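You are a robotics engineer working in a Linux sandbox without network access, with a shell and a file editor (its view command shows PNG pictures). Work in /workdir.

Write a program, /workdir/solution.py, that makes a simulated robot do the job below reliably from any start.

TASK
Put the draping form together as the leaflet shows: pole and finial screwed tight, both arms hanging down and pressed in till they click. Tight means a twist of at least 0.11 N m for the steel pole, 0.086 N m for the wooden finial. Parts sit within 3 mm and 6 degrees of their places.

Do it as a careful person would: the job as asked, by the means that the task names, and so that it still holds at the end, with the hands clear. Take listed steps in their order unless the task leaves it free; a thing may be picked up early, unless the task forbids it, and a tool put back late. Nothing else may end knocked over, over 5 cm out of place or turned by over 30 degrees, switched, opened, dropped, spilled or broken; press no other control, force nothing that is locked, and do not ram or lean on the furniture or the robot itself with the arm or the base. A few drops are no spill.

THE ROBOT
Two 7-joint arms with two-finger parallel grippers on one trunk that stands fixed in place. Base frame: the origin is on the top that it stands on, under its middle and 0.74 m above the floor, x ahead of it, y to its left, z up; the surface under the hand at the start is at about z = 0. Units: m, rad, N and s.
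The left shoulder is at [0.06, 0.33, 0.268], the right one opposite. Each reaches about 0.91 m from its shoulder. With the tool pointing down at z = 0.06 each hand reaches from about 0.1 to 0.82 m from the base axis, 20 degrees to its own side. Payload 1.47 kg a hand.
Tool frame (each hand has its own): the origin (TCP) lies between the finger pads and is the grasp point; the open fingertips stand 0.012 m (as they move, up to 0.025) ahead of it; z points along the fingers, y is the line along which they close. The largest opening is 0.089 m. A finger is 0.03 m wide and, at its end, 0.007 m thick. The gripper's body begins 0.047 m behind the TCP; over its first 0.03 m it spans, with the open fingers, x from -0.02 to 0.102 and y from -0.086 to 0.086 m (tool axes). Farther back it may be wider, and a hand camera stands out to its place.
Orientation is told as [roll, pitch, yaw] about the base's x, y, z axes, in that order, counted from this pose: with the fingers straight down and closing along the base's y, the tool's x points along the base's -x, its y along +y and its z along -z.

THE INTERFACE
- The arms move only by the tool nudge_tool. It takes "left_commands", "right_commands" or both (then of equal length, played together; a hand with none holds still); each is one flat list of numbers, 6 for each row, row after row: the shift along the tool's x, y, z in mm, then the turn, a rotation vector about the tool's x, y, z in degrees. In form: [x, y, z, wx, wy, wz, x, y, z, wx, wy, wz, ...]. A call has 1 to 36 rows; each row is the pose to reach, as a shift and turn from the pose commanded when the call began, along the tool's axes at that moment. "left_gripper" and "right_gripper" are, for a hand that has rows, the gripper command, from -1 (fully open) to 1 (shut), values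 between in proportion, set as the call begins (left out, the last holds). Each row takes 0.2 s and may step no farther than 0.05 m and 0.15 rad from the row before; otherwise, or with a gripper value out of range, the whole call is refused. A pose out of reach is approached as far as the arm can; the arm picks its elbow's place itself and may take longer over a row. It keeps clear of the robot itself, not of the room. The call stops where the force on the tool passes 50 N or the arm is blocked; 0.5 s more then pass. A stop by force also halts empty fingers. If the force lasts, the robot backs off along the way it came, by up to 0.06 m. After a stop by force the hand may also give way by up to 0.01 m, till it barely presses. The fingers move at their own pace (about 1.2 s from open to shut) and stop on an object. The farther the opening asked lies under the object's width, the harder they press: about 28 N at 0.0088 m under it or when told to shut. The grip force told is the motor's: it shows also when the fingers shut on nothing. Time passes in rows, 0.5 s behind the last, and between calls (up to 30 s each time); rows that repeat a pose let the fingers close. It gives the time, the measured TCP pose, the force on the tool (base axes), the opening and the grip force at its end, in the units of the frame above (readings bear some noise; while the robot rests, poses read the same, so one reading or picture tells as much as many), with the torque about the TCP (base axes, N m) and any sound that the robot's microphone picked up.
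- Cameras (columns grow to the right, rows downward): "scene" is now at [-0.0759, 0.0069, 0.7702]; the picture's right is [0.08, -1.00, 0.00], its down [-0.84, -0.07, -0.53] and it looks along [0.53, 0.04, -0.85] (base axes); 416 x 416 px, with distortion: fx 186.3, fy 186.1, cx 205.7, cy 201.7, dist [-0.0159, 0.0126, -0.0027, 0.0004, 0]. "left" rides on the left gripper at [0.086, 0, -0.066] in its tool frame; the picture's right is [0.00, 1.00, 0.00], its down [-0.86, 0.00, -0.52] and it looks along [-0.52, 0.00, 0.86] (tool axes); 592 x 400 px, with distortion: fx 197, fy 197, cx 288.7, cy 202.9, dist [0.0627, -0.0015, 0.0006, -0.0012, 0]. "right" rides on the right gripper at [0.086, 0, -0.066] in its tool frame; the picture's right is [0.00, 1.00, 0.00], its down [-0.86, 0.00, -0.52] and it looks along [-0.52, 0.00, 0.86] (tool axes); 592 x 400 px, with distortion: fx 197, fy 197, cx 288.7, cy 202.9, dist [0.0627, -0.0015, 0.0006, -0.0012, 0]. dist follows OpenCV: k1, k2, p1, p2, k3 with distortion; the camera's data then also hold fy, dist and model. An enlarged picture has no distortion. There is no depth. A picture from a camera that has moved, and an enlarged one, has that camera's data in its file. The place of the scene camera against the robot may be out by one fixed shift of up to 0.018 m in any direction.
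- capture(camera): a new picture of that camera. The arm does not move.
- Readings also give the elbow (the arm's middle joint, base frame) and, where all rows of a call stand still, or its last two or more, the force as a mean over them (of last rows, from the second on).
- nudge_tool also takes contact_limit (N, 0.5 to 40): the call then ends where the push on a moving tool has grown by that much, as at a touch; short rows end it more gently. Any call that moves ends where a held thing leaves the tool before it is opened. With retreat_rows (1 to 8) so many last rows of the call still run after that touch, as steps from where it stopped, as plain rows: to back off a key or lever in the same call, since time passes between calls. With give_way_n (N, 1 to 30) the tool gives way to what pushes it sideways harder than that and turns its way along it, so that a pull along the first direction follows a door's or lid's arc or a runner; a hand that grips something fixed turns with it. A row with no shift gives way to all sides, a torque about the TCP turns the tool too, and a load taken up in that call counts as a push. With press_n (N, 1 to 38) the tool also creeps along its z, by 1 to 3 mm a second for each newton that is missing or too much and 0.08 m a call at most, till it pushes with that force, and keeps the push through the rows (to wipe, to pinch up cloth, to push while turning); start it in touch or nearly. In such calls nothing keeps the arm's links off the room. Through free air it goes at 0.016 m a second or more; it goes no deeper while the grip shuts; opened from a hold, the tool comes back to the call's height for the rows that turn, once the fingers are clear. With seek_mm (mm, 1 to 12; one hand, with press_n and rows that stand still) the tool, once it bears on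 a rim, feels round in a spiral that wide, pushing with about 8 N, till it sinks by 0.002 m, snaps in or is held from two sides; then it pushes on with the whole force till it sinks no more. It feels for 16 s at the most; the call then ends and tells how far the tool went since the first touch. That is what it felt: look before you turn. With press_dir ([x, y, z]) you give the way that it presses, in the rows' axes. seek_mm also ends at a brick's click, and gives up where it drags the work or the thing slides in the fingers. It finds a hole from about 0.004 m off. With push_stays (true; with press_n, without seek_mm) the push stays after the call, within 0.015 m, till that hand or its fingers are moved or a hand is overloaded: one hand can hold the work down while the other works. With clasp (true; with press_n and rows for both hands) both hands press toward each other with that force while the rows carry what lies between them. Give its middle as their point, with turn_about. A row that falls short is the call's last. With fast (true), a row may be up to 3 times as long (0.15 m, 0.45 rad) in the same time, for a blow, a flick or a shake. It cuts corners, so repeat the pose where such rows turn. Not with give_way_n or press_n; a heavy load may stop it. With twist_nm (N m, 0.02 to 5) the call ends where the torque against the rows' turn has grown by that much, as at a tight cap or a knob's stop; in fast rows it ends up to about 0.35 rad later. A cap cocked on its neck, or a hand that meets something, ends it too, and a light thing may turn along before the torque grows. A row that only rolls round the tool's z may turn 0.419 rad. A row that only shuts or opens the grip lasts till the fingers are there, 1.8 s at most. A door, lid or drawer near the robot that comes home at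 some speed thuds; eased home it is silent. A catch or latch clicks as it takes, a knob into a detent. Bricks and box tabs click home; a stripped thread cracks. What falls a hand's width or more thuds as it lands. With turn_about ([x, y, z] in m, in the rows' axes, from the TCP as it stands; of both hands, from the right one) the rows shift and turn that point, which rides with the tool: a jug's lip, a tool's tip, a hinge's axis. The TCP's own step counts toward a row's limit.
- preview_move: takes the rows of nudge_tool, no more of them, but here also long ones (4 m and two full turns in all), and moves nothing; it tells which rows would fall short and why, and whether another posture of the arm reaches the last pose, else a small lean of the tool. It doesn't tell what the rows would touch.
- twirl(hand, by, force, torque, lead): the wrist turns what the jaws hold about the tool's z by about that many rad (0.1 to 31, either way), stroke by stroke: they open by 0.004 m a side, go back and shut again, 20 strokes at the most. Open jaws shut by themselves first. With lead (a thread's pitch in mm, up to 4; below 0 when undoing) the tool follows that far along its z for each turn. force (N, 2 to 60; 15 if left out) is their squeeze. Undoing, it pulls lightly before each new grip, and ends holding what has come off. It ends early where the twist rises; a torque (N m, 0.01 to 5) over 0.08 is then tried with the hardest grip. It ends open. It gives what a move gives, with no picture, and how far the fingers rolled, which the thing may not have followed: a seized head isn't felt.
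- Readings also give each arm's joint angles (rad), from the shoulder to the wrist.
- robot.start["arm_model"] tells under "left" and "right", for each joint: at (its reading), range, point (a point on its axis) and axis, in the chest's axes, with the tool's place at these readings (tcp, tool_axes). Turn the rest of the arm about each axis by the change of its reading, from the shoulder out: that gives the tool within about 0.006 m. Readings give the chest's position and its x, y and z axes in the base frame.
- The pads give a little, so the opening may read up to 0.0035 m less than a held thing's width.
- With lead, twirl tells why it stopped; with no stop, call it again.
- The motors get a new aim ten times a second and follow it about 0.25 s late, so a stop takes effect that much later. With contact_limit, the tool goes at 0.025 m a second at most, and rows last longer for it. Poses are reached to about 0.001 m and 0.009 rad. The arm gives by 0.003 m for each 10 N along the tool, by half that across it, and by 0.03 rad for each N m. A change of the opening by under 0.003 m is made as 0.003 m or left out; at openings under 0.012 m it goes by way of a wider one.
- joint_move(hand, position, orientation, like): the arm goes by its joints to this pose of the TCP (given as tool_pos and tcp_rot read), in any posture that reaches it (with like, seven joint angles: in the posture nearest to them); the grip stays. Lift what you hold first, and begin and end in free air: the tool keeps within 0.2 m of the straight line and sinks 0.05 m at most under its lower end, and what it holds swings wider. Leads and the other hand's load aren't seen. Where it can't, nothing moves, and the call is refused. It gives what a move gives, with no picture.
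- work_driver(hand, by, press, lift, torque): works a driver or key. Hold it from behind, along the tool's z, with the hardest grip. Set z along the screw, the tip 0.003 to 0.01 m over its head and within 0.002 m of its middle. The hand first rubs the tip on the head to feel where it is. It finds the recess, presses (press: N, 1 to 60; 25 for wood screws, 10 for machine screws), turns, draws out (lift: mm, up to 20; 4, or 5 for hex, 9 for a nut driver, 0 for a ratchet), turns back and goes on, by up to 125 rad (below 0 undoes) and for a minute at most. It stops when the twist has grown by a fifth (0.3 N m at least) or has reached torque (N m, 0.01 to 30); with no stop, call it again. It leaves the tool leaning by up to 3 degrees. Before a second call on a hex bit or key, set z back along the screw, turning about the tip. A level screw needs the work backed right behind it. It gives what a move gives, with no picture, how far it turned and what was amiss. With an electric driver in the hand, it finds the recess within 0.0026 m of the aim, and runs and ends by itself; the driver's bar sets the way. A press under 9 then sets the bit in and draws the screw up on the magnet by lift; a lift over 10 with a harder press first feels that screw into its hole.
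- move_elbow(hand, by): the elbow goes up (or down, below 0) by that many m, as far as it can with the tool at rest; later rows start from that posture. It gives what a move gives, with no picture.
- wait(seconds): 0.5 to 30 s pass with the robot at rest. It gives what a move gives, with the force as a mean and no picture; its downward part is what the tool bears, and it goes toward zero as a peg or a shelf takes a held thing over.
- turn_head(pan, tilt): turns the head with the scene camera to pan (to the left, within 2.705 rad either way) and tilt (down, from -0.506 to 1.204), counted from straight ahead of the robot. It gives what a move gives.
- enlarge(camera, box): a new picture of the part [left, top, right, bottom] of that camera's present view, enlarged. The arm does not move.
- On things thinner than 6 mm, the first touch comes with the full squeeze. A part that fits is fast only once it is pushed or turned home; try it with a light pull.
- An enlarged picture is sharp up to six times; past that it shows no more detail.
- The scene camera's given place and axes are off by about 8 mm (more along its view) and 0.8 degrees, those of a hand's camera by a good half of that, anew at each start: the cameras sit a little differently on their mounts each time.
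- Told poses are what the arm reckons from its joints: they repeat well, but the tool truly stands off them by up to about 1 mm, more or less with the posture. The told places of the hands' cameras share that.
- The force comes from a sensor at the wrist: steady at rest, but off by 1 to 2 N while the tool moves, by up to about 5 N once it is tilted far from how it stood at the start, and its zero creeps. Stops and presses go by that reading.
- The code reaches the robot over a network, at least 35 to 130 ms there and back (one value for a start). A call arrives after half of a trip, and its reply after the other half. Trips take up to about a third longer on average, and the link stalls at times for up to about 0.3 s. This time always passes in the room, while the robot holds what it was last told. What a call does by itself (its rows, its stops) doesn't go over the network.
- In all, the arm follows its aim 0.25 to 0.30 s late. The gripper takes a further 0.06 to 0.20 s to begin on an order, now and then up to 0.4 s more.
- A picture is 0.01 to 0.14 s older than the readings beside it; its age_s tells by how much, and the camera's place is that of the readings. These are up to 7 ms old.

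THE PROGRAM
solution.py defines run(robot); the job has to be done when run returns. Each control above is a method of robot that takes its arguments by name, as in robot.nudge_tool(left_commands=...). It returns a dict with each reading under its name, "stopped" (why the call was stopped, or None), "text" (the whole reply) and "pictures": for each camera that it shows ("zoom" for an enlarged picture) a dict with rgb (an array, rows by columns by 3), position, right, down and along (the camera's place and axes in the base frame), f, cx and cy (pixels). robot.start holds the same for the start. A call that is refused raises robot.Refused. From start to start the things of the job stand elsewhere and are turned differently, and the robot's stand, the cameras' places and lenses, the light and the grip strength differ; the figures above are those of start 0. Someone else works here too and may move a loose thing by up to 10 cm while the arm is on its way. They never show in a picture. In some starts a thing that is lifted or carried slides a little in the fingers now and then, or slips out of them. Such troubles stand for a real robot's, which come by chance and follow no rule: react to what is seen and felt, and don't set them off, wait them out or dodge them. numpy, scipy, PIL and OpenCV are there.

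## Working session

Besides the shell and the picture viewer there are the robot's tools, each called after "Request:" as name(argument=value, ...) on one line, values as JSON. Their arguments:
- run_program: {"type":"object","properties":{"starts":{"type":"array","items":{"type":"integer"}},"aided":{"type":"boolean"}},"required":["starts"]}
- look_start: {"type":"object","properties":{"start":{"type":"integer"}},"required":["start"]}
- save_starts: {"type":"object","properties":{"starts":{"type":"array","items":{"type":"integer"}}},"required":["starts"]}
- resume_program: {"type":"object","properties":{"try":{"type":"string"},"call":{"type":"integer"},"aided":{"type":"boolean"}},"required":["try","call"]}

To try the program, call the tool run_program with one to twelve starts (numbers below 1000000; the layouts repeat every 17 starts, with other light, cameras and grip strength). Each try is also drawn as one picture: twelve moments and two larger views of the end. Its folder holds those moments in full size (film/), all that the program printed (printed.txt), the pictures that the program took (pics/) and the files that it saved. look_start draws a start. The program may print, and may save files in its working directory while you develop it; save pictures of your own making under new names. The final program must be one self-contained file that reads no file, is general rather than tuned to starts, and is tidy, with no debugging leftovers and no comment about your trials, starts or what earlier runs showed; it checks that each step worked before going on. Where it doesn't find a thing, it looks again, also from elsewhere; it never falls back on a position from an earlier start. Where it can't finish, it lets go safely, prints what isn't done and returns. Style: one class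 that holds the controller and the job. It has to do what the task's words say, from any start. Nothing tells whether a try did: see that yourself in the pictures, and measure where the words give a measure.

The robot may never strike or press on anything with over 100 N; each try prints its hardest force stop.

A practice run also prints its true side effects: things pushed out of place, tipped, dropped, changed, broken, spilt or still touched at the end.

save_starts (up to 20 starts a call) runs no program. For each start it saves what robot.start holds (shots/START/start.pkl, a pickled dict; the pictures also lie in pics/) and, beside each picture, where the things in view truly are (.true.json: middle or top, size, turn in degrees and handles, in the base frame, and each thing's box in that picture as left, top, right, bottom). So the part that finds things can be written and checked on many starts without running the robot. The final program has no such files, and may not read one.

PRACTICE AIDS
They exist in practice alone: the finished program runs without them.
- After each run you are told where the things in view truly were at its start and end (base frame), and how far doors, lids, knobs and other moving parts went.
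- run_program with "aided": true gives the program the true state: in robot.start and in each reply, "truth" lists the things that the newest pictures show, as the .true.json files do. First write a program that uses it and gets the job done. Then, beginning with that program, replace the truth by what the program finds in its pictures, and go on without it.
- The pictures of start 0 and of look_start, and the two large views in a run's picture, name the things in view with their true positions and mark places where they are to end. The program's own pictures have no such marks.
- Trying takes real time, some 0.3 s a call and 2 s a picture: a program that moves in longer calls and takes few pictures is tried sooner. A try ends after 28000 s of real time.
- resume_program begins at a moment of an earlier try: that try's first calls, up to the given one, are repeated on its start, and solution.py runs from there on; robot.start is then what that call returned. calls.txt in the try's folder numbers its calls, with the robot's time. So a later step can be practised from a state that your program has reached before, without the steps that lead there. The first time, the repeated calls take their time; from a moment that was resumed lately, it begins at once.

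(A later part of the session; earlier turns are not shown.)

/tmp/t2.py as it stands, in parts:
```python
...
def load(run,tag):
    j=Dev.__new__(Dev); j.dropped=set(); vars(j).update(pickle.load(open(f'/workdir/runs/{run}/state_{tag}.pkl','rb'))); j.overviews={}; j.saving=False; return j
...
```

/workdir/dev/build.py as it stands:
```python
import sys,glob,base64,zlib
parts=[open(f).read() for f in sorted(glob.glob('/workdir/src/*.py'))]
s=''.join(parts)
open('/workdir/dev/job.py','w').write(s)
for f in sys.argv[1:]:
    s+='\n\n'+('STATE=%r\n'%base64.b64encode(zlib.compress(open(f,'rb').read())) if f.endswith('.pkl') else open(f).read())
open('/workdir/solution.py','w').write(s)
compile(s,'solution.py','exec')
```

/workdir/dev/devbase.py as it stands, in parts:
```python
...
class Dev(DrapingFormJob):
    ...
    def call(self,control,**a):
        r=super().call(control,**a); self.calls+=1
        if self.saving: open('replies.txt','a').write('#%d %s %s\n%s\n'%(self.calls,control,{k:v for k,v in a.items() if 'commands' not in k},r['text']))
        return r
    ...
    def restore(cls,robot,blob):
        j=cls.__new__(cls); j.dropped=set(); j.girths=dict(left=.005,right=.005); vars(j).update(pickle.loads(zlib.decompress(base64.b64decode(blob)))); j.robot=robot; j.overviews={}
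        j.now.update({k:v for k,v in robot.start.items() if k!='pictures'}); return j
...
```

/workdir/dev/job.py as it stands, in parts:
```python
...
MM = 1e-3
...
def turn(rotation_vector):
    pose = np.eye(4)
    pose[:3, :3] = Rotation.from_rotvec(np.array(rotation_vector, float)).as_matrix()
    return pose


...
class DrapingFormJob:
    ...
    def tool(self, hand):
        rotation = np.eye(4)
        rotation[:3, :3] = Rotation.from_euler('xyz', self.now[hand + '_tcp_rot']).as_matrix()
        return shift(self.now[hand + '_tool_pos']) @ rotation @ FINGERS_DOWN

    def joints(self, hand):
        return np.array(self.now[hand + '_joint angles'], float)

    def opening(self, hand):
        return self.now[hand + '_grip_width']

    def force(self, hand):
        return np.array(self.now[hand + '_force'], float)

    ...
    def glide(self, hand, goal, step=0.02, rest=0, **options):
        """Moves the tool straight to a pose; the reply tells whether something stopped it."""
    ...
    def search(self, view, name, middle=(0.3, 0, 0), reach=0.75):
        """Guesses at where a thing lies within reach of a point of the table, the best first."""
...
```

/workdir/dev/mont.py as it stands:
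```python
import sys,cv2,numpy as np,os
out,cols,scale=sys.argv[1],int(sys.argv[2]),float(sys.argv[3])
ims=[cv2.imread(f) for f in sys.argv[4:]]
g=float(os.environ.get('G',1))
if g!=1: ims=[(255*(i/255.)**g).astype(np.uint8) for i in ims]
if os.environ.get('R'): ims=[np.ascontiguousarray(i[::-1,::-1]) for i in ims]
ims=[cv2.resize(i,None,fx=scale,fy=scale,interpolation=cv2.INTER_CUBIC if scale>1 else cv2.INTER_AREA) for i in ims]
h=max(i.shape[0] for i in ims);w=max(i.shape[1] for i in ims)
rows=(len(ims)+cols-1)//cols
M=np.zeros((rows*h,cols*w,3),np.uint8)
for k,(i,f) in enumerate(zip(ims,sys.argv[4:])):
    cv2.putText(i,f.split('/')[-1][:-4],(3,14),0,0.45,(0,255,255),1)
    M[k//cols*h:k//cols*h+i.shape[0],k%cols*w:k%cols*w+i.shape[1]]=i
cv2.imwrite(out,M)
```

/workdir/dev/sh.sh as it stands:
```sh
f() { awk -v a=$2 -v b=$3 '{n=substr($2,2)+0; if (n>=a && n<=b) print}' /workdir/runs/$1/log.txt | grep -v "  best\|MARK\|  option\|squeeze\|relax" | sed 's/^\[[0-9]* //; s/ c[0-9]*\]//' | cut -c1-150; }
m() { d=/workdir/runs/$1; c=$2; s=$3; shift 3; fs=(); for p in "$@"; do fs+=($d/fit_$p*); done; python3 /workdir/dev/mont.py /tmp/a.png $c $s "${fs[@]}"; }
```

```bash
cd /workdir; grep -n -A32 "^#53[345] " runs/041_start95/replies.txt | grep -v "elbow\|joint angles\|chest\|head pan" | cut -d- -f2- | cut -c1-220 | head -90; for r in runs/0[34]*; do grep -h " twirl " $r/log.txt | sed "s|^|$(basename $r) |" | cut -c1-130; done | tail -50
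```

```text
8185:#533 nudge_tool {'contact_limit': 7}
time_s: 800.5
left_tool_pos: [0.2408, -0.0737, 0.3625]
left_tcp_rot: [0.004, -0.871, -2.314]
left_force: [0.2, 0.4, 0.3]
left_torque: [-0.01, 0.02, 0.0]
left_grip_width: 0.0
left_finger_force: 22.5
right_tool_pos: [0.1863, -0.1302, 0.4646]
right_tcp_rot: [-0.004, -0.002, -1.0]
right_force: [-0.7, 0.9, 0.0]
right_torque: [0.03, -0.16, -0.01]
right_grip_width: 0.0263
right_finger_force: 28.1
right joints allow a turn about the tool's z of: [5.76, -3.142]
stopped in row 5 (right hand): the force on the tool changed by as much as was asked; the commanded pose now lies on the row's line, as far along as the tool got
8208:#534 twirl {'hand': 'right', 'by': np.float64(31.0), 'force': 60, 'torque': 0.07, 'lead': 1.0}
time_s: 870.2
left_tool_pos: [0.2409, -0.0737, 0.3625]
left_tcp_rot: [0.004, -0.871, -2.314]
left_force: [0.0, 0.2, 0.3]
left_mean force: [-0.03, 0.18, 0.34]
left_torque: [0.01, 0.0, 0.0]
left_grip_width: 0.0
left_finger_force: 22.4
right_tool_pos: [0.1877, -0.1286, 0.4626]
right_tcp_rot: [0.002, -0.002, -0.143]
right_force: [-0.5, 0.3, -0.4]
right_mean force: [-0.41, 0.37, -0.44]
right_torque: [-0.03, -0.09, -0.01]
right_grip_width: 0.0389
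right_finger_force: 0.1
the right upper arm leant on something, up to 15 N
fingers rolled: 14.835
strokes: 5
8234:#535 nudge_tool {'contact_limit': 10}
time_s: 900.2
left_tool_pos: [0.2409, -0.0737, 0.3625]
left_tcp_rot: [0.004, -0.871, -2.313]
left_force: [-0.2, 0.1, 0.4]
left_torque: [0.01, -0.03, 0.0]
left_grip_width: 0.0
left_finger_force: 22.4
right_tool_pos: [0.1872, -0.1306, 0.5024]
right_tcp_rot: [-0.005, 0.005, 0.368]
right_force: [-0.6, 0.7, -0.9]
right_torque: [-0.09, -0.1, -0.02]
right_grip_width: 0.0
right_finger_force: 20.9
right joints allow a turn about the tool's z of: [0.873, -6.283]
#536 joint_move {'hand': 'left', 'position': [0.3513951727242816, 0.21823462871057206, 0.44564481914124876], 'like': [0.00851190494835622, -0.4811105958572447, 0.06239525564716897, 1.8909250503361235, 0.34841981439579384
time_s: 902.1
left_tool_pos: [0.3511, 0.2193, 0.4457]
left_tcp_rot: [0.101, -0.306, -2.15]
left_force: [-0.2, 0.2, 0.1]
left_torque: [-0.01, -0.02, 0.0]
left_grip_width: 0.0
left_finger_force: 22.7
right_tool_pos: [0.1871, -0.1302, 0.502]
037_start85 [962 #548 c206] twirl None 19.72 1.369
037_start85 [1030 #549 c206] twirl None 15.88 -1.226
037_start85 [1057 #550 c206] twirl the twist at the wrist rose to the torque asked for 3.246 -2.331
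037_start88 [376 #216 c99] twirl None 16.93 3.526
037_start88 [400 #217 c99] twirl the twist at the wrist rose to the torque asked for 0.716 3.227
037_start88 [973 #598 c167] twirl None 17.45 2.552
037_start88 [1041 #599 c167] twirl None 15.71 2.453
037_start88 [1080 #600 c167] twirl the twist at the wrist rose to the torque asked for 5.079 1.357
037_start89 [249 #137 c58] twirl None 17.98 5.601
037_start89 [273 #138 c58] twirl the twist at the wrist rose to the torque asked for 0.716 5.047
037_start89 [779 #473 c114] twirl None 17.45 2.627
037_start89 [846 #474 c114] twirl None 15.88 0.8196
037_start89 [886 #475 c115] twirl the twist at the wrist rose to the torque asked for 5.201 -0.1585
037_start90 [395 #257 c61] twirl None 15.53 -0.5658
037_start90 [431 #258 c61] twirl the twist at the wrist rose to the torque asked for 3.194 -1.967
037_start90 [838 #557 c111] twirl None 17.98 2.725
037_start90 [907 #558 c111] twirl None 16.58 -1.362
037_start90 [946 #559 c111] twirl the twist at the wrist rose to the torque asked for 3.735 -1.963
037_start94 [413 #212 c495] twirl None 17.98 2.691
037_start94 [437 #213 c495] twirl the twist at the wrist rose to the torque asked for 0.593 2.035
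037_start94 [864 #512 c545] twirl None 17.45 0.6182
037_start94 [931 #513 c545] twirl None 15.71 -3.691
037_start94 [970 #514 c546] twirl the twist at the wrist rose to the torque asked for 5.096 -4.175
041_start87 [347 #222 c47] twirl None 14.14 -1.011
041_start87 [389 #223 c47] twirl the twist at the wrist rose to the torque asked for 4.503 -1.96
041_start87 [861 #539 c99] twirl None 15.88 2.964
041_start87 [930 #540 c99] twirl None 16.06 0.6653
041_start87 [982 #541 c99] twirl the twist at the wrist rose to the torque asked for 7.383 -0.2237
041_start92 [359 #204 c83] twirl None 15.01 -0.1099
041_start92 [396 #205 c83] twirl the twist at the wrist rose to the torque asked for 3.595 -1.21
041_start92 [834 #483 c135] twirl None 16.41 2.319
041_start92 [901 #484 c135] twirl None 15.53 -0.09034
041_start92 [952 #485 c135] twirl the twist at the wrist rose to the torque asked for 6.981 -1.578
041_start93 [289 #159 c48] twirl None 17.45 -0.0779
041_start93 [312 #160 c48] twirl the twist at the wrist rose to the torque asked for 0.175 -0.4763
041_start93 [827 #505 c108] twirl None 17.1 2.045
041_start93 [897 #506 c108] twirl None 15.71 -0.6546
041_start93 [949 #507 c108] twirl the twist at the wrist rose to the torque asked for 6.946 -1.845
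041_start95 [358 #206 c49] twirl None 17.98 -0.3406
041_start95 [382 #207 c49] twirl the twist at the wrist rose to the torque asked for 0.716 -0.6461
041_start95 [870 #534 c106] twirl None 14.84 3.361
041_start96 [426 #254 c66] twirl the twist at the wrist rose to the torque asked for 16.89 -0.359
041_start96 [908 #578 c123] twirl None 16.75 3.821
041_start96 [976 #579 c123] twirl None 15.71 1.213
041_start96 [1027 #580 c123] twirl the twist at the wrist rose to the torque asked for 7.278 0.4333
041_start97 [381 #200 c170] twirl None 15.01 -1.409
041_start97 [407 #201 c170] twirl the twist at the wrist rose to the torque asked for 2.321 -2.409
041_start97 [836 #486 c219] twirl None 16.75 3.774
041_start97 [904 #487 c219] twirl None 15.53 0.9561
041_start97 [944 #488 c219] twirl the twist at the wrist rose to the torque asked for 5.393 0.2686grep: runs/039_start90/log.txt: No such file or directory
```

```bash
cd /workdir; sed -n '530,540p' runs/041_start95/calls.txt; grep -h "leant\|bumped\|rubbed" runs/0[234]*/replies.txt | sort | uniq -c | sort -rn | head -20; for r in runs/0[234]*; do n=$(grep -c "leant" $r/replies.txt 2>/dev/null); [ "${n:-0}" != 0 ] && echo $r $n; done; python3 - <<'EOF'
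import re
s=open('/workdir/runs/041_start95/replies.txt').read()
for b in re.split(r'\n(?=#\d+ )',s):
    n=int(b.split()[0][1:])
    if 529<=n<=535 or 'leant' in b: print(b.split('\n')[0][:50], [l for l in b.split('\n') if 'right_joint' in l or 'right_elbow' in l or 'leant' in l])
EOF
ls runs/041_start95/film; ls runs/041_start95/pics | awk 'NR%60==0' | head -3; cat dev/tools.py; cat /tmp/t2.py
```

```text
530 796.7 s nudge_tool
531 797.8 s nudge_tool
532 798.8 s nudge_tool
533 800.5 s nudge_tool
534 870.2 s twirl
535 898.0 s twirl
536 900.2 s nudge_tool
537 902.1 s joint_move
538 904.5 s joint_move
539 906.4 s joint_move
540 908.1 s joint_move
      1 the right wrist leant on something, up to 88 N
      1 the right wrist leant on something, up to 57 N
      1 the right wrist leant on something, up to 50 N
      1 the right wrist leant on something, up to 10 N
      1 the right upper arm leant on something, up to 7 N
      1 the right upper arm leant on something, up to 68 N
      1 the right upper arm leant on something, up to 66 N
      1 the right upper arm leant on something, up to 26 N
      1 the right upper arm leant on something, up to 15 N
      1 the right forearm leant on something, up to 11 N
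runs/028_start77 5
runs/028_start78 4
runs/041_start95 1
#529 nudge_tool {} ['right_joint angles: [1.747, -0.735, -0.34, 1.878, -0.243, 1.965, -0.745]', 'right_elbow: [0.1051, -0.4839, 0.5189]']
#530 nudge_tool {} ['right_joint angles: [1.747, -0.733, -0.34, 1.873, -0.243, 1.967, -0.747]', 'right_elbow: [0.1051, -0.4839, 0.5189]']
#531 nudge_tool {} ['right_joint angles: [1.745, -0.737, -0.34, 1.874, -0.243, 1.969, -0.747]', 'right_elbow: [0.105, -0.484, 0.518]']
#532 nudge_tool {} ['right_joint angles: [1.745, -0.737, -0.34, 1.874, -0.243, 1.969, -0.747]', 'right_elbow: [0.105, -0.484, 0.518]']
#533 nudge_tool {'contact_limit': 7} ['right_joint angles: [1.737, -0.747, -0.337, 1.906, -0.243, 1.948, -0.747]', 'right_elbow: [0.1041, -0.4881, 0.5168]']
#534 twirl {'hand': 'right', 'by': np.float64(31.0 ['right_joint angles: [-0.904, -1.206, 0.454, 1.81, 0.646, 2.389, 3.058]', 'right_elbow: [-0.081, -0.1138, 0.417]', 'the right upper arm leant on something, up to 15 N']
#535 nudge_tool {'contact_limit': 10} ['right_joint angles: [-0.716, -1.0, 0.485, 1.663, 0.565, 2.337, 2.752]', 'right_elbow: [-0.0911, -0.166, 0.465]']
00_0s.png
01_86s.png
02_180s.png
03_449s.png
04_612s.png
05_959s.png
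06_1076s.png
07_1311s.png
08_1400s.png
09_1566s.png
10_1641s.png
11_1783s.png
096_zoom.png
1054_zoom.png
1119_zoom.png
import sys,pickle,json,time
sys.path.insert(0,'/workdir/dev')
exec(open('/workdir/dev/job.py').read()); exec(open('/workdir/dev/devbase.py').read())
def offline(s=9):
    st=pickle.load(open(f'/workdir/shots/{s%17}/start.pkl','rb')); st['truth']=json.load(open(f'/workdir/shots/{s%17}/pics/000_scene.true.json'))['things']
    return Dev(SimpleNamespace(start=st))
Dev.saving=False
def sheet(ims,cols,out='/workdir/dev/a.png',sc=1):
    h=max(i.shape[0] for i in ims);w=max(i.shape[1] for i in ims)
    M=np.zeros(((len(ims)+cols-1)//cols*h,cols*w,3),np.uint8)
    for k,i in enumerate(ims): M[k//cols*h:k//cols*h+i.shape[0],k%cols*w:k%cols*w+i.shape[1]]=i
    cv2.imwrite(out,cv2.resize(M,None,fx=sc,fy=sc,interpolation=cv2.INTER_AREA) if sc!=1 else M)
def section(j,view,T,r0,r1,z0,z1,k,grid=5,label='',side=None):
    """picture laid on the plane through the z axis of T that faces the camera; mm, k px per mm"""
    eye=j.eye(view); c=place(inverse(T),eye[:3,3]); x=unit(np.cross(Z,c)) if side is None else side
    rs=np.arange(r0,r1,1/k); zs=np.arange(z1,z0,-1/k)
    pts=(rs[None,:,None]*x+zs[:,None,None]*Z)*MM
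    uv=j.pixels(view.lens,place(inverse(eye)@T,pts)).astype('f')
    im=cv2.remap(bright(view.rgb),uv[...,0],uv[...,1],cv2.INTER_CUBIC); ov=im.copy()
    for r in np.arange(np.ceil(r0/grid)*grid,r1,grid):
        cv2.line(ov,(int((r-r0)*k),0),(int((r-r0)*k),9999),(0,255,255),1)
        if r%(2*grid)==0: cv2.putText(im,'%d'%r,(int((r-r0)*k)-6,len(zs)-3),0,.35,(0,0,255),1)
    for z in np.arange(np.ceil(z0/grid)*grid,z1,grid):
        cv2.line(ov,(0,int((z1-z)*k)),(9999,int((z1-z)*k)),(0,255,255),1)
        if z%(2*grid)==0: cv2.putText(im,'%d'%z,(0,int((z1-z)*k)+3),0,.35,(0,0,255),1)
    im=cv2.addWeighted(im,.8,ov,.2,0); cv2.putText(im,label+' el%.0f'%(90-angle_between(c-Z*(z0+z1)/2*MM,Z)/DEG),(25,12),0,.4,(255,255,255),1)
    return im

def rec(run,call):
    import glob
    w,st=pickle.load(open('/workdir/runs/%s/rec_%04d.pkl'%(run,call),'rb'))
    j=Dev.__new__(Dev); vars(j).update(st); j.saving=False; j.random=np.random.default_rng(0); j.overviews={}; j.hints={h:j.joints(h) for h in HANDS}; j.aims={h:j.tool(h) for h in HANDS}
    w=dict(w); w['rgb']=cv2.imdecode(w.pop('jpg'),1)
    return j,SimpleNamespace(**w)
def calls(run,pat):
    import re
    return [int(m.group(1)) for l in open('/workdir/runs/%s/log.txt'%run) if (m:=re.match(r'\[\d+ #(\d+) c\d+\] '+pat,l))]
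def sheet(ims,cols,out='/tmp/a.png',scale=1):
    ims=[cv2.resize(i,None,fx=scale,fy=scale,interpolation=cv2.INTER_AREA) for i in ims]
    h=max(i.shape[0] for i in ims);w=max(i.shape[1] for i in ims)
    M=np.zeros(((len(ims)+cols-1)//cols*h,cols*w,3),np.uint8)
    for k,i in enumerate(ims): M[k//cols*h:k//cols*h+i.shape[0],k%cols*w:k%cols*w+i.shape[1]]=i
    cv2.imwrite(out,M)
exec(open('/workdir/dev/tools.py').read())
def load(run,tag):
    j=Dev.__new__(Dev); j.dropped=set(); vars(j).update(pickle.load(open(f'/workdir/runs/{run}/state_{tag}.pkl','rb'))); j.overviews={}; j.saving=False; return j
if __name__=='__main__':
  for tag in ('step1','step5','step10'):
    j=load('029_start74',tag); n='arm 2'
    print(tag,j.awkward(n),[(round(c,1),h,round(g.penalty,1)) for c,h,g in j.pick_options(n,j.grips(n))][:8])
```

```bash
cd /workdir; python3 - <<'EOF'
import re,glob,numpy as np
np.set_printoptions(precision=2,suppress=True,linewidth=200)
for d in sorted(glob.glob('runs/03[47]*')+glob.glob('runs/041*')+glob.glob('runs/029*')):
    B=re.split(r'\n(?=#\d+ )',open(d+'/replies.txt').read())
    get=lambda b,k:np.array(eval(re.search(k+r': (.*)',b)[1]))
    prev=None; out=[]
    for b in B:
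        if ' twirl ' in b.split('\n')[0]:
            h=re.search(r"'hand': '(\w+)",b)[1]
            if ' twirl ' not in prev.split('\n')[0]:
                q0=get(prev,h+'_joint angles'); p=get(prev,h+'_tool_pos'); r=np.hypot(p[0]-.06,abs(p[1]-(.33 if h=='left' else -.33)))
                out.append('\n   %s z%.2f r%.2f %s dJ1,J7:'%(h[0],p[2],r,q0))
            q=get(b,h+'_joint angles'); out.append(' %.2f,%.1f'%((q-q0)[0],q[6]))
        prev=b
    print(d[5:],''.join(out))
EOF
python3 - <<'EOF'
exec(open('/tmp/t2.py').read().split("if __name__")[0])
j=load('041_start95','finial_on'); print(j.arms['right'].limits.T, j.arms['left'].limits.T)
EOF
```

```text
029_start72 
   l z0.23 r0.30 [ 0.74 -0.6  -0.12  2.58 -0.07  1.15 -0.91] dJ1,J7: 0.99,-2.1
029_start74 
   r z0.23 r0.46 [ 1.36 -0.03  0.07  2.08  0.    1.08  0.13] dJ1,J7: -0.50,2.6 -0.52,-0.9
   r z0.46 r0.47 [ 1.35  0.08  0.1   1.25 -0.01  1.81 -1.39] dJ1,J7: -0.33,2.7 -0.45,2.7 -0.54,0.5
029_start75 
   l z0.23 r0.37 [ 0.78 -0.35 -0.11  2.4  -0.03  1.08 -1.14] dJ1,J7: 1.13,-3.1 0.26,-0.0
   l z0.46 r0.37 [-0.31 -0.39  0.7   1.62  0.25  1.81 -0.66] dJ1,J7: 0.88,-2.7 0.95,-2.7 0.74,-1.1
029_start76 
   l z0.23 r0.23 [ 0.83 -0.91 -0.02  2.75 -0.02  1.3  -1.27] dJ1,J7: 1.38,-3.1 0.54,-0.8
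   l z0.46 r0.23 [ 1.67 -0.81 -0.37  1.92 -0.28  1.97 -2.32] dJ1,J7: 0.91,-3.1 0.91,-3.1 0.23,-2.3
029_start79 
   r z0.23 r0.43 [ 0.79 -0.14  0.04  2.2   0.    1.08  0.3 ] dJ1,J7: -0.47,2.7 -0.31,0.2
   l z0.46 r0.45 [ 0.63  0.01  0.24  1.34  0.    1.78 -0.6 ] dJ1,J7: -0.17,-2.7 -0.21,-2.7 -0.20,-1.7
034_start81 
   l z0.23 r0.30 [ 1.12 -0.58 -0.04  2.57 -0.02  1.15 -1.  ] dJ1,J7: 1.21,-3.1 0.46,-0.7
   l z0.46 r0.30 [ 0.94 -0.47  0.08  1.8   0.04  1.82  1.3 ] dJ1,J7: 1.54,-3.1 1.54,-3.1 1.14,-2.3
034_start82 
   l z0.23 r0.51 [ 0.35  0.17  0.66  1.89 -0.14  1.11  1.07] dJ1,J7: -0.57,-3.1 -0.34,-1.8
   r z0.46 r0.38 [ 0.73 -0.23 -0.03  1.59 -0.01  1.77 -1.33] dJ1,J7: -0.68,2.7 -0.77,2.7 -0.43,0.3
034_start83 
   l z0.23 r0.51 [ 1.17  0.14 -0.25  1.87  0.04  1.13 -1.46] dJ1,J7: -0.66,-2.6 -0.49,0.7
   r z0.46 r0.39 [ 0.1  -0.24  0.49  1.58  0.1   1.76 -1.27] dJ1,J7: -0.32,3.0 -0.22,3.0 0.01,1.6
034_start84 
   l z0.23 r0.27 [ 1.29 -0.73 -0.12  2.66 -0.08  1.21 -1.41] dJ1,J7: 1.15,-3.1 0.84,-2.2
   l z0.46 r0.26 [ 0.26 -0.7   0.44  1.85  0.29  1.94  0.72] dJ1,J7: 2.17,-3.1 2.15,-3.1 1.09,-0.9
034_start86 
   r z0.23 r0.50 [ 0.56  0.14  0.59  1.9  -0.1   1.13  2.23] dJ1,J7: 0.17,2.7 0.08,1.1
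   l z0.46 r0.30 [ 0.15 -0.54  0.36  1.81  0.18  1.82 -1.29] dJ1,J7: 0.78,-2.8 0.83,-2.8 0.50,-1.5
034_start91 
   r z0.23 r0.43 [ 1.23 -0.12  0.06  2.18  0.02  1.09 -1.59] dJ1,J7: -0.67,2.7 -0.59,1.5
   r z0.46 r0.43 [ 0.98 -0.07  0.3   1.43  0.02  1.78 -1.41] dJ1,J7: -0.43,2.6 -0.50,2.7 -0.41,1.2
037_start108 
   r z0.23 r0.43 [ 1.25 -0.14  0.04  2.2   0.01  1.06 -0.55] dJ1,J7: -0.59,1.3
   r z0.46 r0.43 [ 0.97 -0.08  0.32  1.44  0.02  1.77 -1.02] dJ1,J7: -0.40,2.6 -0.50,2.6 -0.78,1.7
037_start85 
   r z0.23 r0.37 [ 0.92 -0.33  0.01  2.38  0.01  1.1  -1.96] dJ1,J7: -0.40,-0.1
   r z0.46 r0.37 [ 1.74 -0.33 -0.6   1.62 -0.2   1.79 -1.08] dJ1,J7: -1.56,2.6 -1.73,2.7 -2.08,1.7
037_start88 
   r z0.23 r0.34 [ 0.47 -0.49  0.42  2.46  0.21  1.14 -1.07] dJ1,J7: -0.65,2.9 0.04,0.1
   r z0.46 r0.34 [ 0.48 -0.39  0.33  1.71  0.12  1.81 -1.14] dJ1,J7: -1.32,3.1 -1.34,3.1 -0.66,1.4
037_start89 
   l z0.23 r0.30 [ 0.01 -0.68  0.52  2.56  0.34  1.21  1.09] dJ1,J7: 2.12,-3.1 1.27,-0.3
   l z0.46 r0.30 [-0.11 -0.55  0.43  1.79  0.23  1.85 -1.22] dJ1,J7: 0.90,-2.6 1.01,-2.8 0.64,-1.2
037_start90 
   r z0.23 r0.31 [ 1.15 -0.58 -0.21  2.56 -0.14  1.14  0.77] dJ1,J7: -1.31,3.0 -0.65,0.5
   r z0.46 r0.32 [ 0.76 -0.44  0.1   1.77  0.04  1.8  -2.27] dJ1,J7: -1.16,2.6 -1.77,3.1 -0.70,0.4
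037_start94 
   r z0.23 r0.35 [ 0.84 -0.38 -0.07  2.42 -0.02  1.11 -2.36] dJ1,J7: -0.91,2.7 -0.58,0.6
   r z0.46 r0.35 [ 0.32 -0.35  0.33  1.68  0.11  1.78 -1.2 ] dJ1,J7: -1.29,3.1 -1.30,3.1 -0.62,1.5
041_start87 
   r z0.23 r0.45 [ 0.73 -0.07  0.02  2.12 -0.02  1.08  1.02] dJ1,J7: -0.34,2.6 -0.33,-0.1
   r z0.46 r0.45 [ 1.88  0.72 -1.98  1.29  0.75  2.04  2.61] dJ1,J7: 0.40,3.1 -0.20,3.1 -0.95,0.3
041_start92 
   l z0.23 r0.37 [ 1.06 -0.36 -0.36  2.39 -0.13  1.09 -1.05] dJ1,J7: 0.85,-3.1 -0.03,-0.0
   l z0.46 r0.37 [ 1.28 -0.31 -0.47  1.63 -0.13  1.78 -2.09] dJ1,J7: -0.48,-2.9 -0.61,-2.8 -1.06,0.5
041_start93 
   l z0.23 r0.23 [ 1.04 -0.94 -0.18  2.75 -0.16  1.32 -2.18] dJ1,J7: 1.17,-3.1 0.35,-0.9
   l z0.46 r0.23 [ 0.46 -0.73  0.16  1.95  0.12  1.91  0.11] dJ1,J7: 2.16,-3.1 2.15,-3.1 1.08,-1.5
041_start95 
   r z0.23 r0.24 [ 1.02 -0.86 -0.02  2.73 -0.01  1.28  1.54] dJ1,J7: -1.14,3.0 -0.29,0.2
   r z0.46 r0.24 [ 1.74 -0.75 -0.34  1.91 -0.24  1.95 -0.75] dJ1,J7: -2.64,3.1
041_start96 
   r z0.23 r0.40 [ 0.71 -0.23 -0.08  2.29 -0.02  1.06  0.66] dJ1,J7: -0.48,1.6
   r z0.46 r0.40 [-0.02 -0.19  0.55  1.53  0.1   1.77  1.61] dJ1,J7: 0.04,2.7 0.07,2.7 0.34,-0.4
041_start97 
   l z0.22 r0.24 [ 1.35 -0.85 -0.2   2.72 -0.15  1.26 -1.36] dJ1,J7: 1.05,-3.1 0.53,-2.1
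   r z0.46 r0.46 [ 1.22  0.04  0.12  1.3  -0.    1.8   1.67] dJ1,J7: -0.34,2.7 -0.45,2.6 -0.50,1.5
[[-3.0543 -1.3    -3.0543 -0.0524 -3.0543 -1.6581 -3.0543]
 [ 3.0543  2.0595  3.0543  3.1591  3.0543  3.1067  3.0543]] [[-3.0543 -1.3    -3.0543 -0.0524 -3.0543 -1.6581 -3.0543]
 [ 3.0543  2.0595  3.0543  3.1591  3.0543  3.1067  3.0543]]
```

```bash
cd /workdir; source dev/sh.sh; ls runs/041_start95/fit_05[3-7]* | head -30 | xargs -n1 basename | tr '\n' ' '; m 041_start95 3 0.7 0547 0555 0566 0571; python3 -c "
import cv2; print(cv2.imread('/tmp/a.png').shape)"
```

```text
fit_0547_181_0.jpg fit_0555_182_b.jpg fit_0559_183_b.jpg fit_0561_184_b.jpg fit_0566_185_b.jpg fit_0569_186_b.jpg fit_0570_187_b.jpg fit_0571_188_0.jpg fit_0576_189_b.jpg fit_0577_190_b.jpg fit_0578_191_0.jpg (582, 1746, 3)
```

View /tmp/a.png

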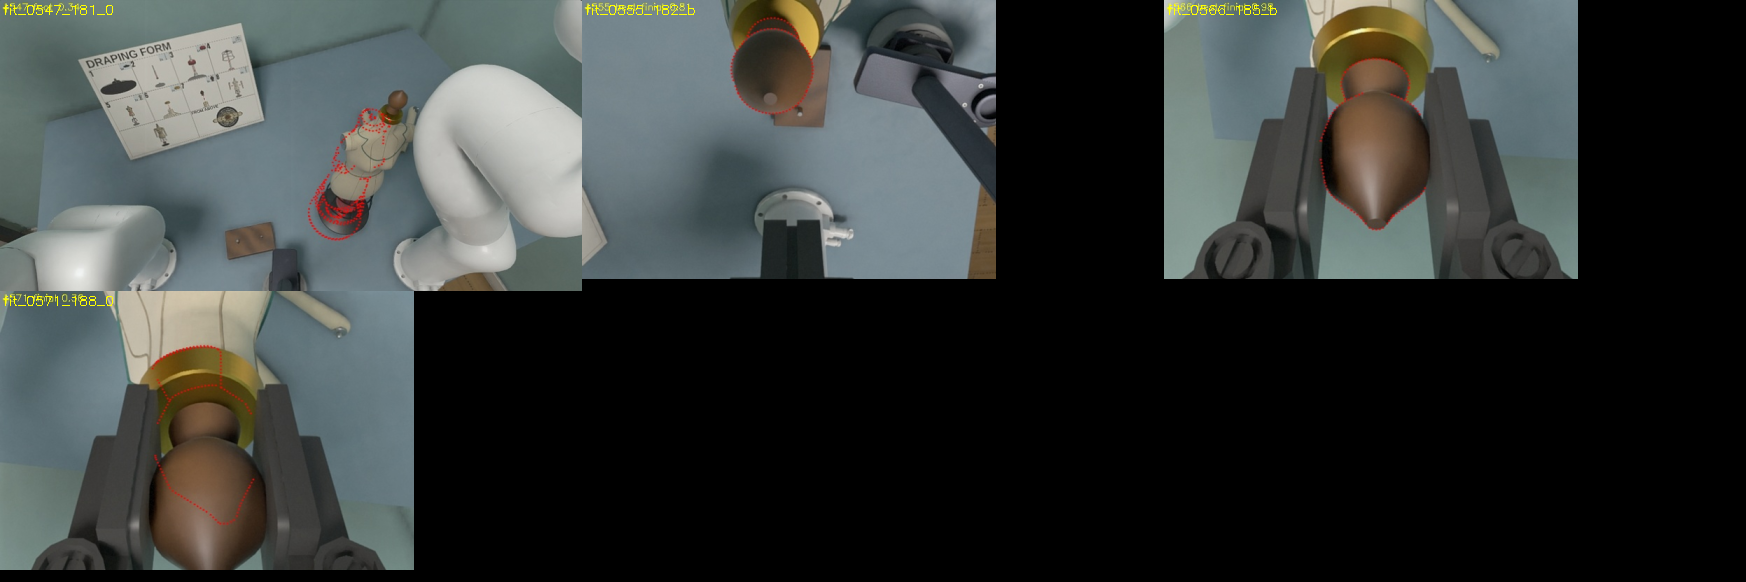

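```bash
cd /workdir; grep "MARK finial" runs/041_start95/log.txt; cat > dev/x7.py <<'EOF'
def brief(j,h,r):
    keep=[l for l in r['text'].splitlines() if not l.startswith(('left_','right_','time_s','chest','head'))]
    print('t%.0f'%j.now['time_s'],j.joints(h).round(2),j.tool(h)[:3,3].round(4),np.round(j.now[h+'_elbow'],2),'w%.1f'%(j.opening(h)/MM),j.force(h),' / '.join(keep)[:170])
def run(robot):
    j=Dev.restore(robot,STATE); j.quiet=True; h='right'
    print(j.joints(h),j.tool(h)[:3,3])
    for k in range(8):
        r=j.call('twirl',hand=h,by=1.6,force=60,torque=0.07,lead=1.0); j.aims[h]=j.tool(h); brief(j,h,r)
        a=r['fingers rolled']
        r=j.glide(h,j.aims[h]@turn(-Z*a)); brief(j,h,r)
EOF
python3 dev/build.py dev/devbase.py runs/041_start95/state_finial_on.pkl dev/x7.py
```

```text
[770 #508 c103] MARK finial_taken
[800 #533 c106] MARK finial_on
[944 #566 c117] MARK finial_taken
```

Request:
resume_program(try="041_start95", call=533)

```text
start 95: the program ran to its end; ended at 896 s after 16 calls; force stops 0; side effects: none; picture: runs/042_start95/film.png
truly, at the start (base frame, m): cast iron foot middle [0.188, -0.13, 0.022], turned 68.0 degrees; ring pincushion middle [0.398, -0.001, 0.012], turned -177.0 degrees; skirt cage middle [0.186, 0.255, 0.039], turned -83.0 degrees; linen torso middle [0.518, -0.11, 0.131], turned -66.0 degrees; neck plate middle [0.253, -0.289, 0.005], turned -78.0 degrees; steel pole middle [0.109, 0.119, 0.119], turned -78.0 degrees; wooden finial middle [0.214, 0.047, 0.013], turned -104.0 degrees; padded arm middle [0.464, -0.392, 0.016], turned 69.0 degrees; padded arm middle [0.449, -0.259, 0.016], turned 88.0 degrees; draping form leaflet middle [0.514, 0.303, 0.133], turned -69.0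 degrees; peg block middle [0.115, 0.09, 0.015], turned -78.0 degrees
truly, at the end (base frame, m): cast iron foot middle [0.188, -0.13, 0.022], turned 68.0 degrees; ring pincushion middle [0.189, -0.131, 0.058], turned 141.0 degrees; skirt cage middle [0.189, -0.13, 0.131], turned -86.0 degrees; linen torso middle [0.187, -0.131, 0.302], turned -61.0 degrees; neck plate middle [0.186, -0.129, 0.42], turned -70.0 degrees; wooden finial middle [0.187, -0.13, 0.449], turned -34.0 degrees; padded arm middle [0.464, -0.392, 0.016], turned 69.0 degrees; padded arm middle [0.449, -0.259, 0.016], turned 88.0 degrees; peg block middle [0.115, 0.089, 0.015], turned -78.0 degrees
1   1.9  -0.98] [ 0.186  -0.1297  0.4639] [ 0.03 -0.47  0.53] w38.9 [-0.5  0.4 -0.7] right joints allow a turn about the tool's z of: [5.76, -3.142]
t820 [ 0.6  -0.69  0.21  1.92  0.13  1.91  0.25] [ 0.1854 -0.1292  0.4637] [-0.07 -0.4   0.53] w38.9 [-0.5  0.9 -0.5] fingers rolled: 1.606 / strokes: 2
t824 [ 1.08 -0.66 -0.03  1.92 -0.03  1.9  -1.1 ] [ 0.1856 -0.1293  0.4641] [-0.   -0.45  0.53] w38.9 [-0.5  0.6 -0.6] right joints allow a turn about the tool's z of: [5.76, -3.142]
t832 [ 0.47 -0.71  0.26  1.91  0.17  1.92  0.18] [ 0.186  -0.13    0.4638] [-0.08 -0.39  0.52] w38.9 [-0.5  0.5 -0.6] fingers rolled: 1.606 / strokes: 2
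t836 [ 0.98 -0.67  0.02  1.92  0.    1.89 -1.16] [ 0.1859 -0.1297  0.4637] [-0.02 -0.45  0.53] w38.9 [-0.9  0.4 -1.2] right joints allow a turn about the tool's z of: [5.934, -3.142]
t844 [ 0.41 -0.72  0.29  1.91  0.19  1.93  0.14] [ 0.1861 -0.1302  0.4634] [-0.09 -0.38  0.52] w38.9 [-0.5  0.3 -0.1] fingers rolled: 1.606 / strokes: 2
t848 [ 0.93 -0.67  0.04  1.92  0.02  1.89 -1.2 ] [ 0.186  -0.1305  0.4634] [-0.03 -0.44  0.53] w38.9 [-0.6  0.6 -0.8] right joints allow a turn about the tool's z of: [5.934, -3.142]
t856 [ 0.4  -0.73  0.29  1.92  0.2   1.92  0.13] [ 0.1862 -0.1304  0.4629] [-0.09 -0.38  0.52] w38.9 [-0.5  0.6 -0.7] fingers rolled: 1.606 / strokes: 2
t860 [ 0.92 -0.67  0.05  1.92  0.02  1.89 -1.21] [ 0.1864 -0.1305  0.4631] [-0.03 -0.44  0.53] w38.9 [-0.6  0.2 -0.7] right joints allow a turn about the tool's z of: [5.934, -3.142]
t868 [ 0.4  -0.73  0.29  1.92  0.2   1.93  0.12] [ 0.1863 -0.1303  0.4629] [-0.09 -0.38  0.52] w38.9 [-0.9  0.2 -0.9] fingers rolled: 1.606 / strokes: 2
t872 [ 0.92 -0.67  0.05  1.92  0.02  1.89 -1.22] [ 0.1867 -0.1303  0.4627] [-0.03 -0.44  0.53] w38.9 [-0.8  0.3 -0.8] right joints allow a turn about the tool's z of: [5.934, -3.142]
t879 [ 0.39 -0.73  0.29  1.92  0.2   1.93  0.11] [ 0.1859 -0.1307  0.4626] [-0.09 -0.38  0.52] w38.9 [ 0.1  0.4 -0.3] fingers rolled: 1.606 / strokes: 2
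t884 [ 0.91 -0.67  0.05  1.92  0.03  1.9  -1.22] [ 0.1858 -0.1309  0.4626] [-0.03 -0.44  0.53] w38.9 [-0.2  0.7 -0.7] right joints allow a turn about the tool's z of: [5.934, -3.142]
t892 [ 0.39 -0.73  0.29  1.92  0.2   1.93  0.1 ] [ 0.186  -0.1303  0.4625] [-0.09 -0.38  0.52] w38.9 [-0.3  0.7 -1.1] fingers rolled: 1.606 / strokes: 2
t896 [ 0.91 -0.67  0.05  1.93  0.03  1.89 -1.23] [ 0.1863 -0.1305  0.4621] [-0.03 -0.44  0.53] w38.9 [-0.4  0.9 -0.8] right joints allow a turn about the tool's z of: [5.934, -3.142]
```

```bash
cd /workdir; grep -H " refresh " runs/0[234]*/log.txt | awk '{print $5, $6, $1, $2}' | sort -n | head -32 | sed 's|runs/||; s|/log.txt:||' | paste - - ; grep -h " refresh " runs/0[234]*/log.txt | wc -l
```

```text
0.2462 310 041_start95[979 #597	0.3258 263 028_start69[1116 #603
0.337 266 028_start69[1189 #666	0.3391 311 041_start95[910 #547
0.3568 263 028_start69[1172 #649	0.4737 315 041_start95[1479 #968
0.4911 318 041_start95[1398 #907	0.4987 318 041_start95[1012 #630
0.5032 319 041_start95[1075 #679	0.5054 316 041_start95[1264 #809
0.5063 320 041_start95[1162 #739	0.507 317 041_start95[1310 #845
0.5102 314 041_start95[1641 #1083	0.5122 316 041_start95[1725 #1143
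0.5175 314 041_start95[1567 #1029	0.5462 311 028_start77[1468 #848
0.5518 348 027_start54[1299 #782	0.588 364 027_start68[997 #622
0.6034 335 036_start91[1090 #675	0.6092 311 027_start63[1291 #752
0.6141 291 027_start63[1148 #649	0.6375 362 036_start91[1355 #856
0.6386 319 027_start68[856 #509	0.639 291 028_start78[1155 #659
0.6411 391 038_start90[1343 #834	0.6421 345 037_start90[1148 #700
0.6424 337 034_start91[1094 #675	0.6444 314 027_start54[1112 #649
0.6451 361 036_start91[1295 #811	0.6498 391 040_start90[1342 #833
0.6548 328 034_start91[1423 #914	0.6549 278 027_start63[882 #579
565
```

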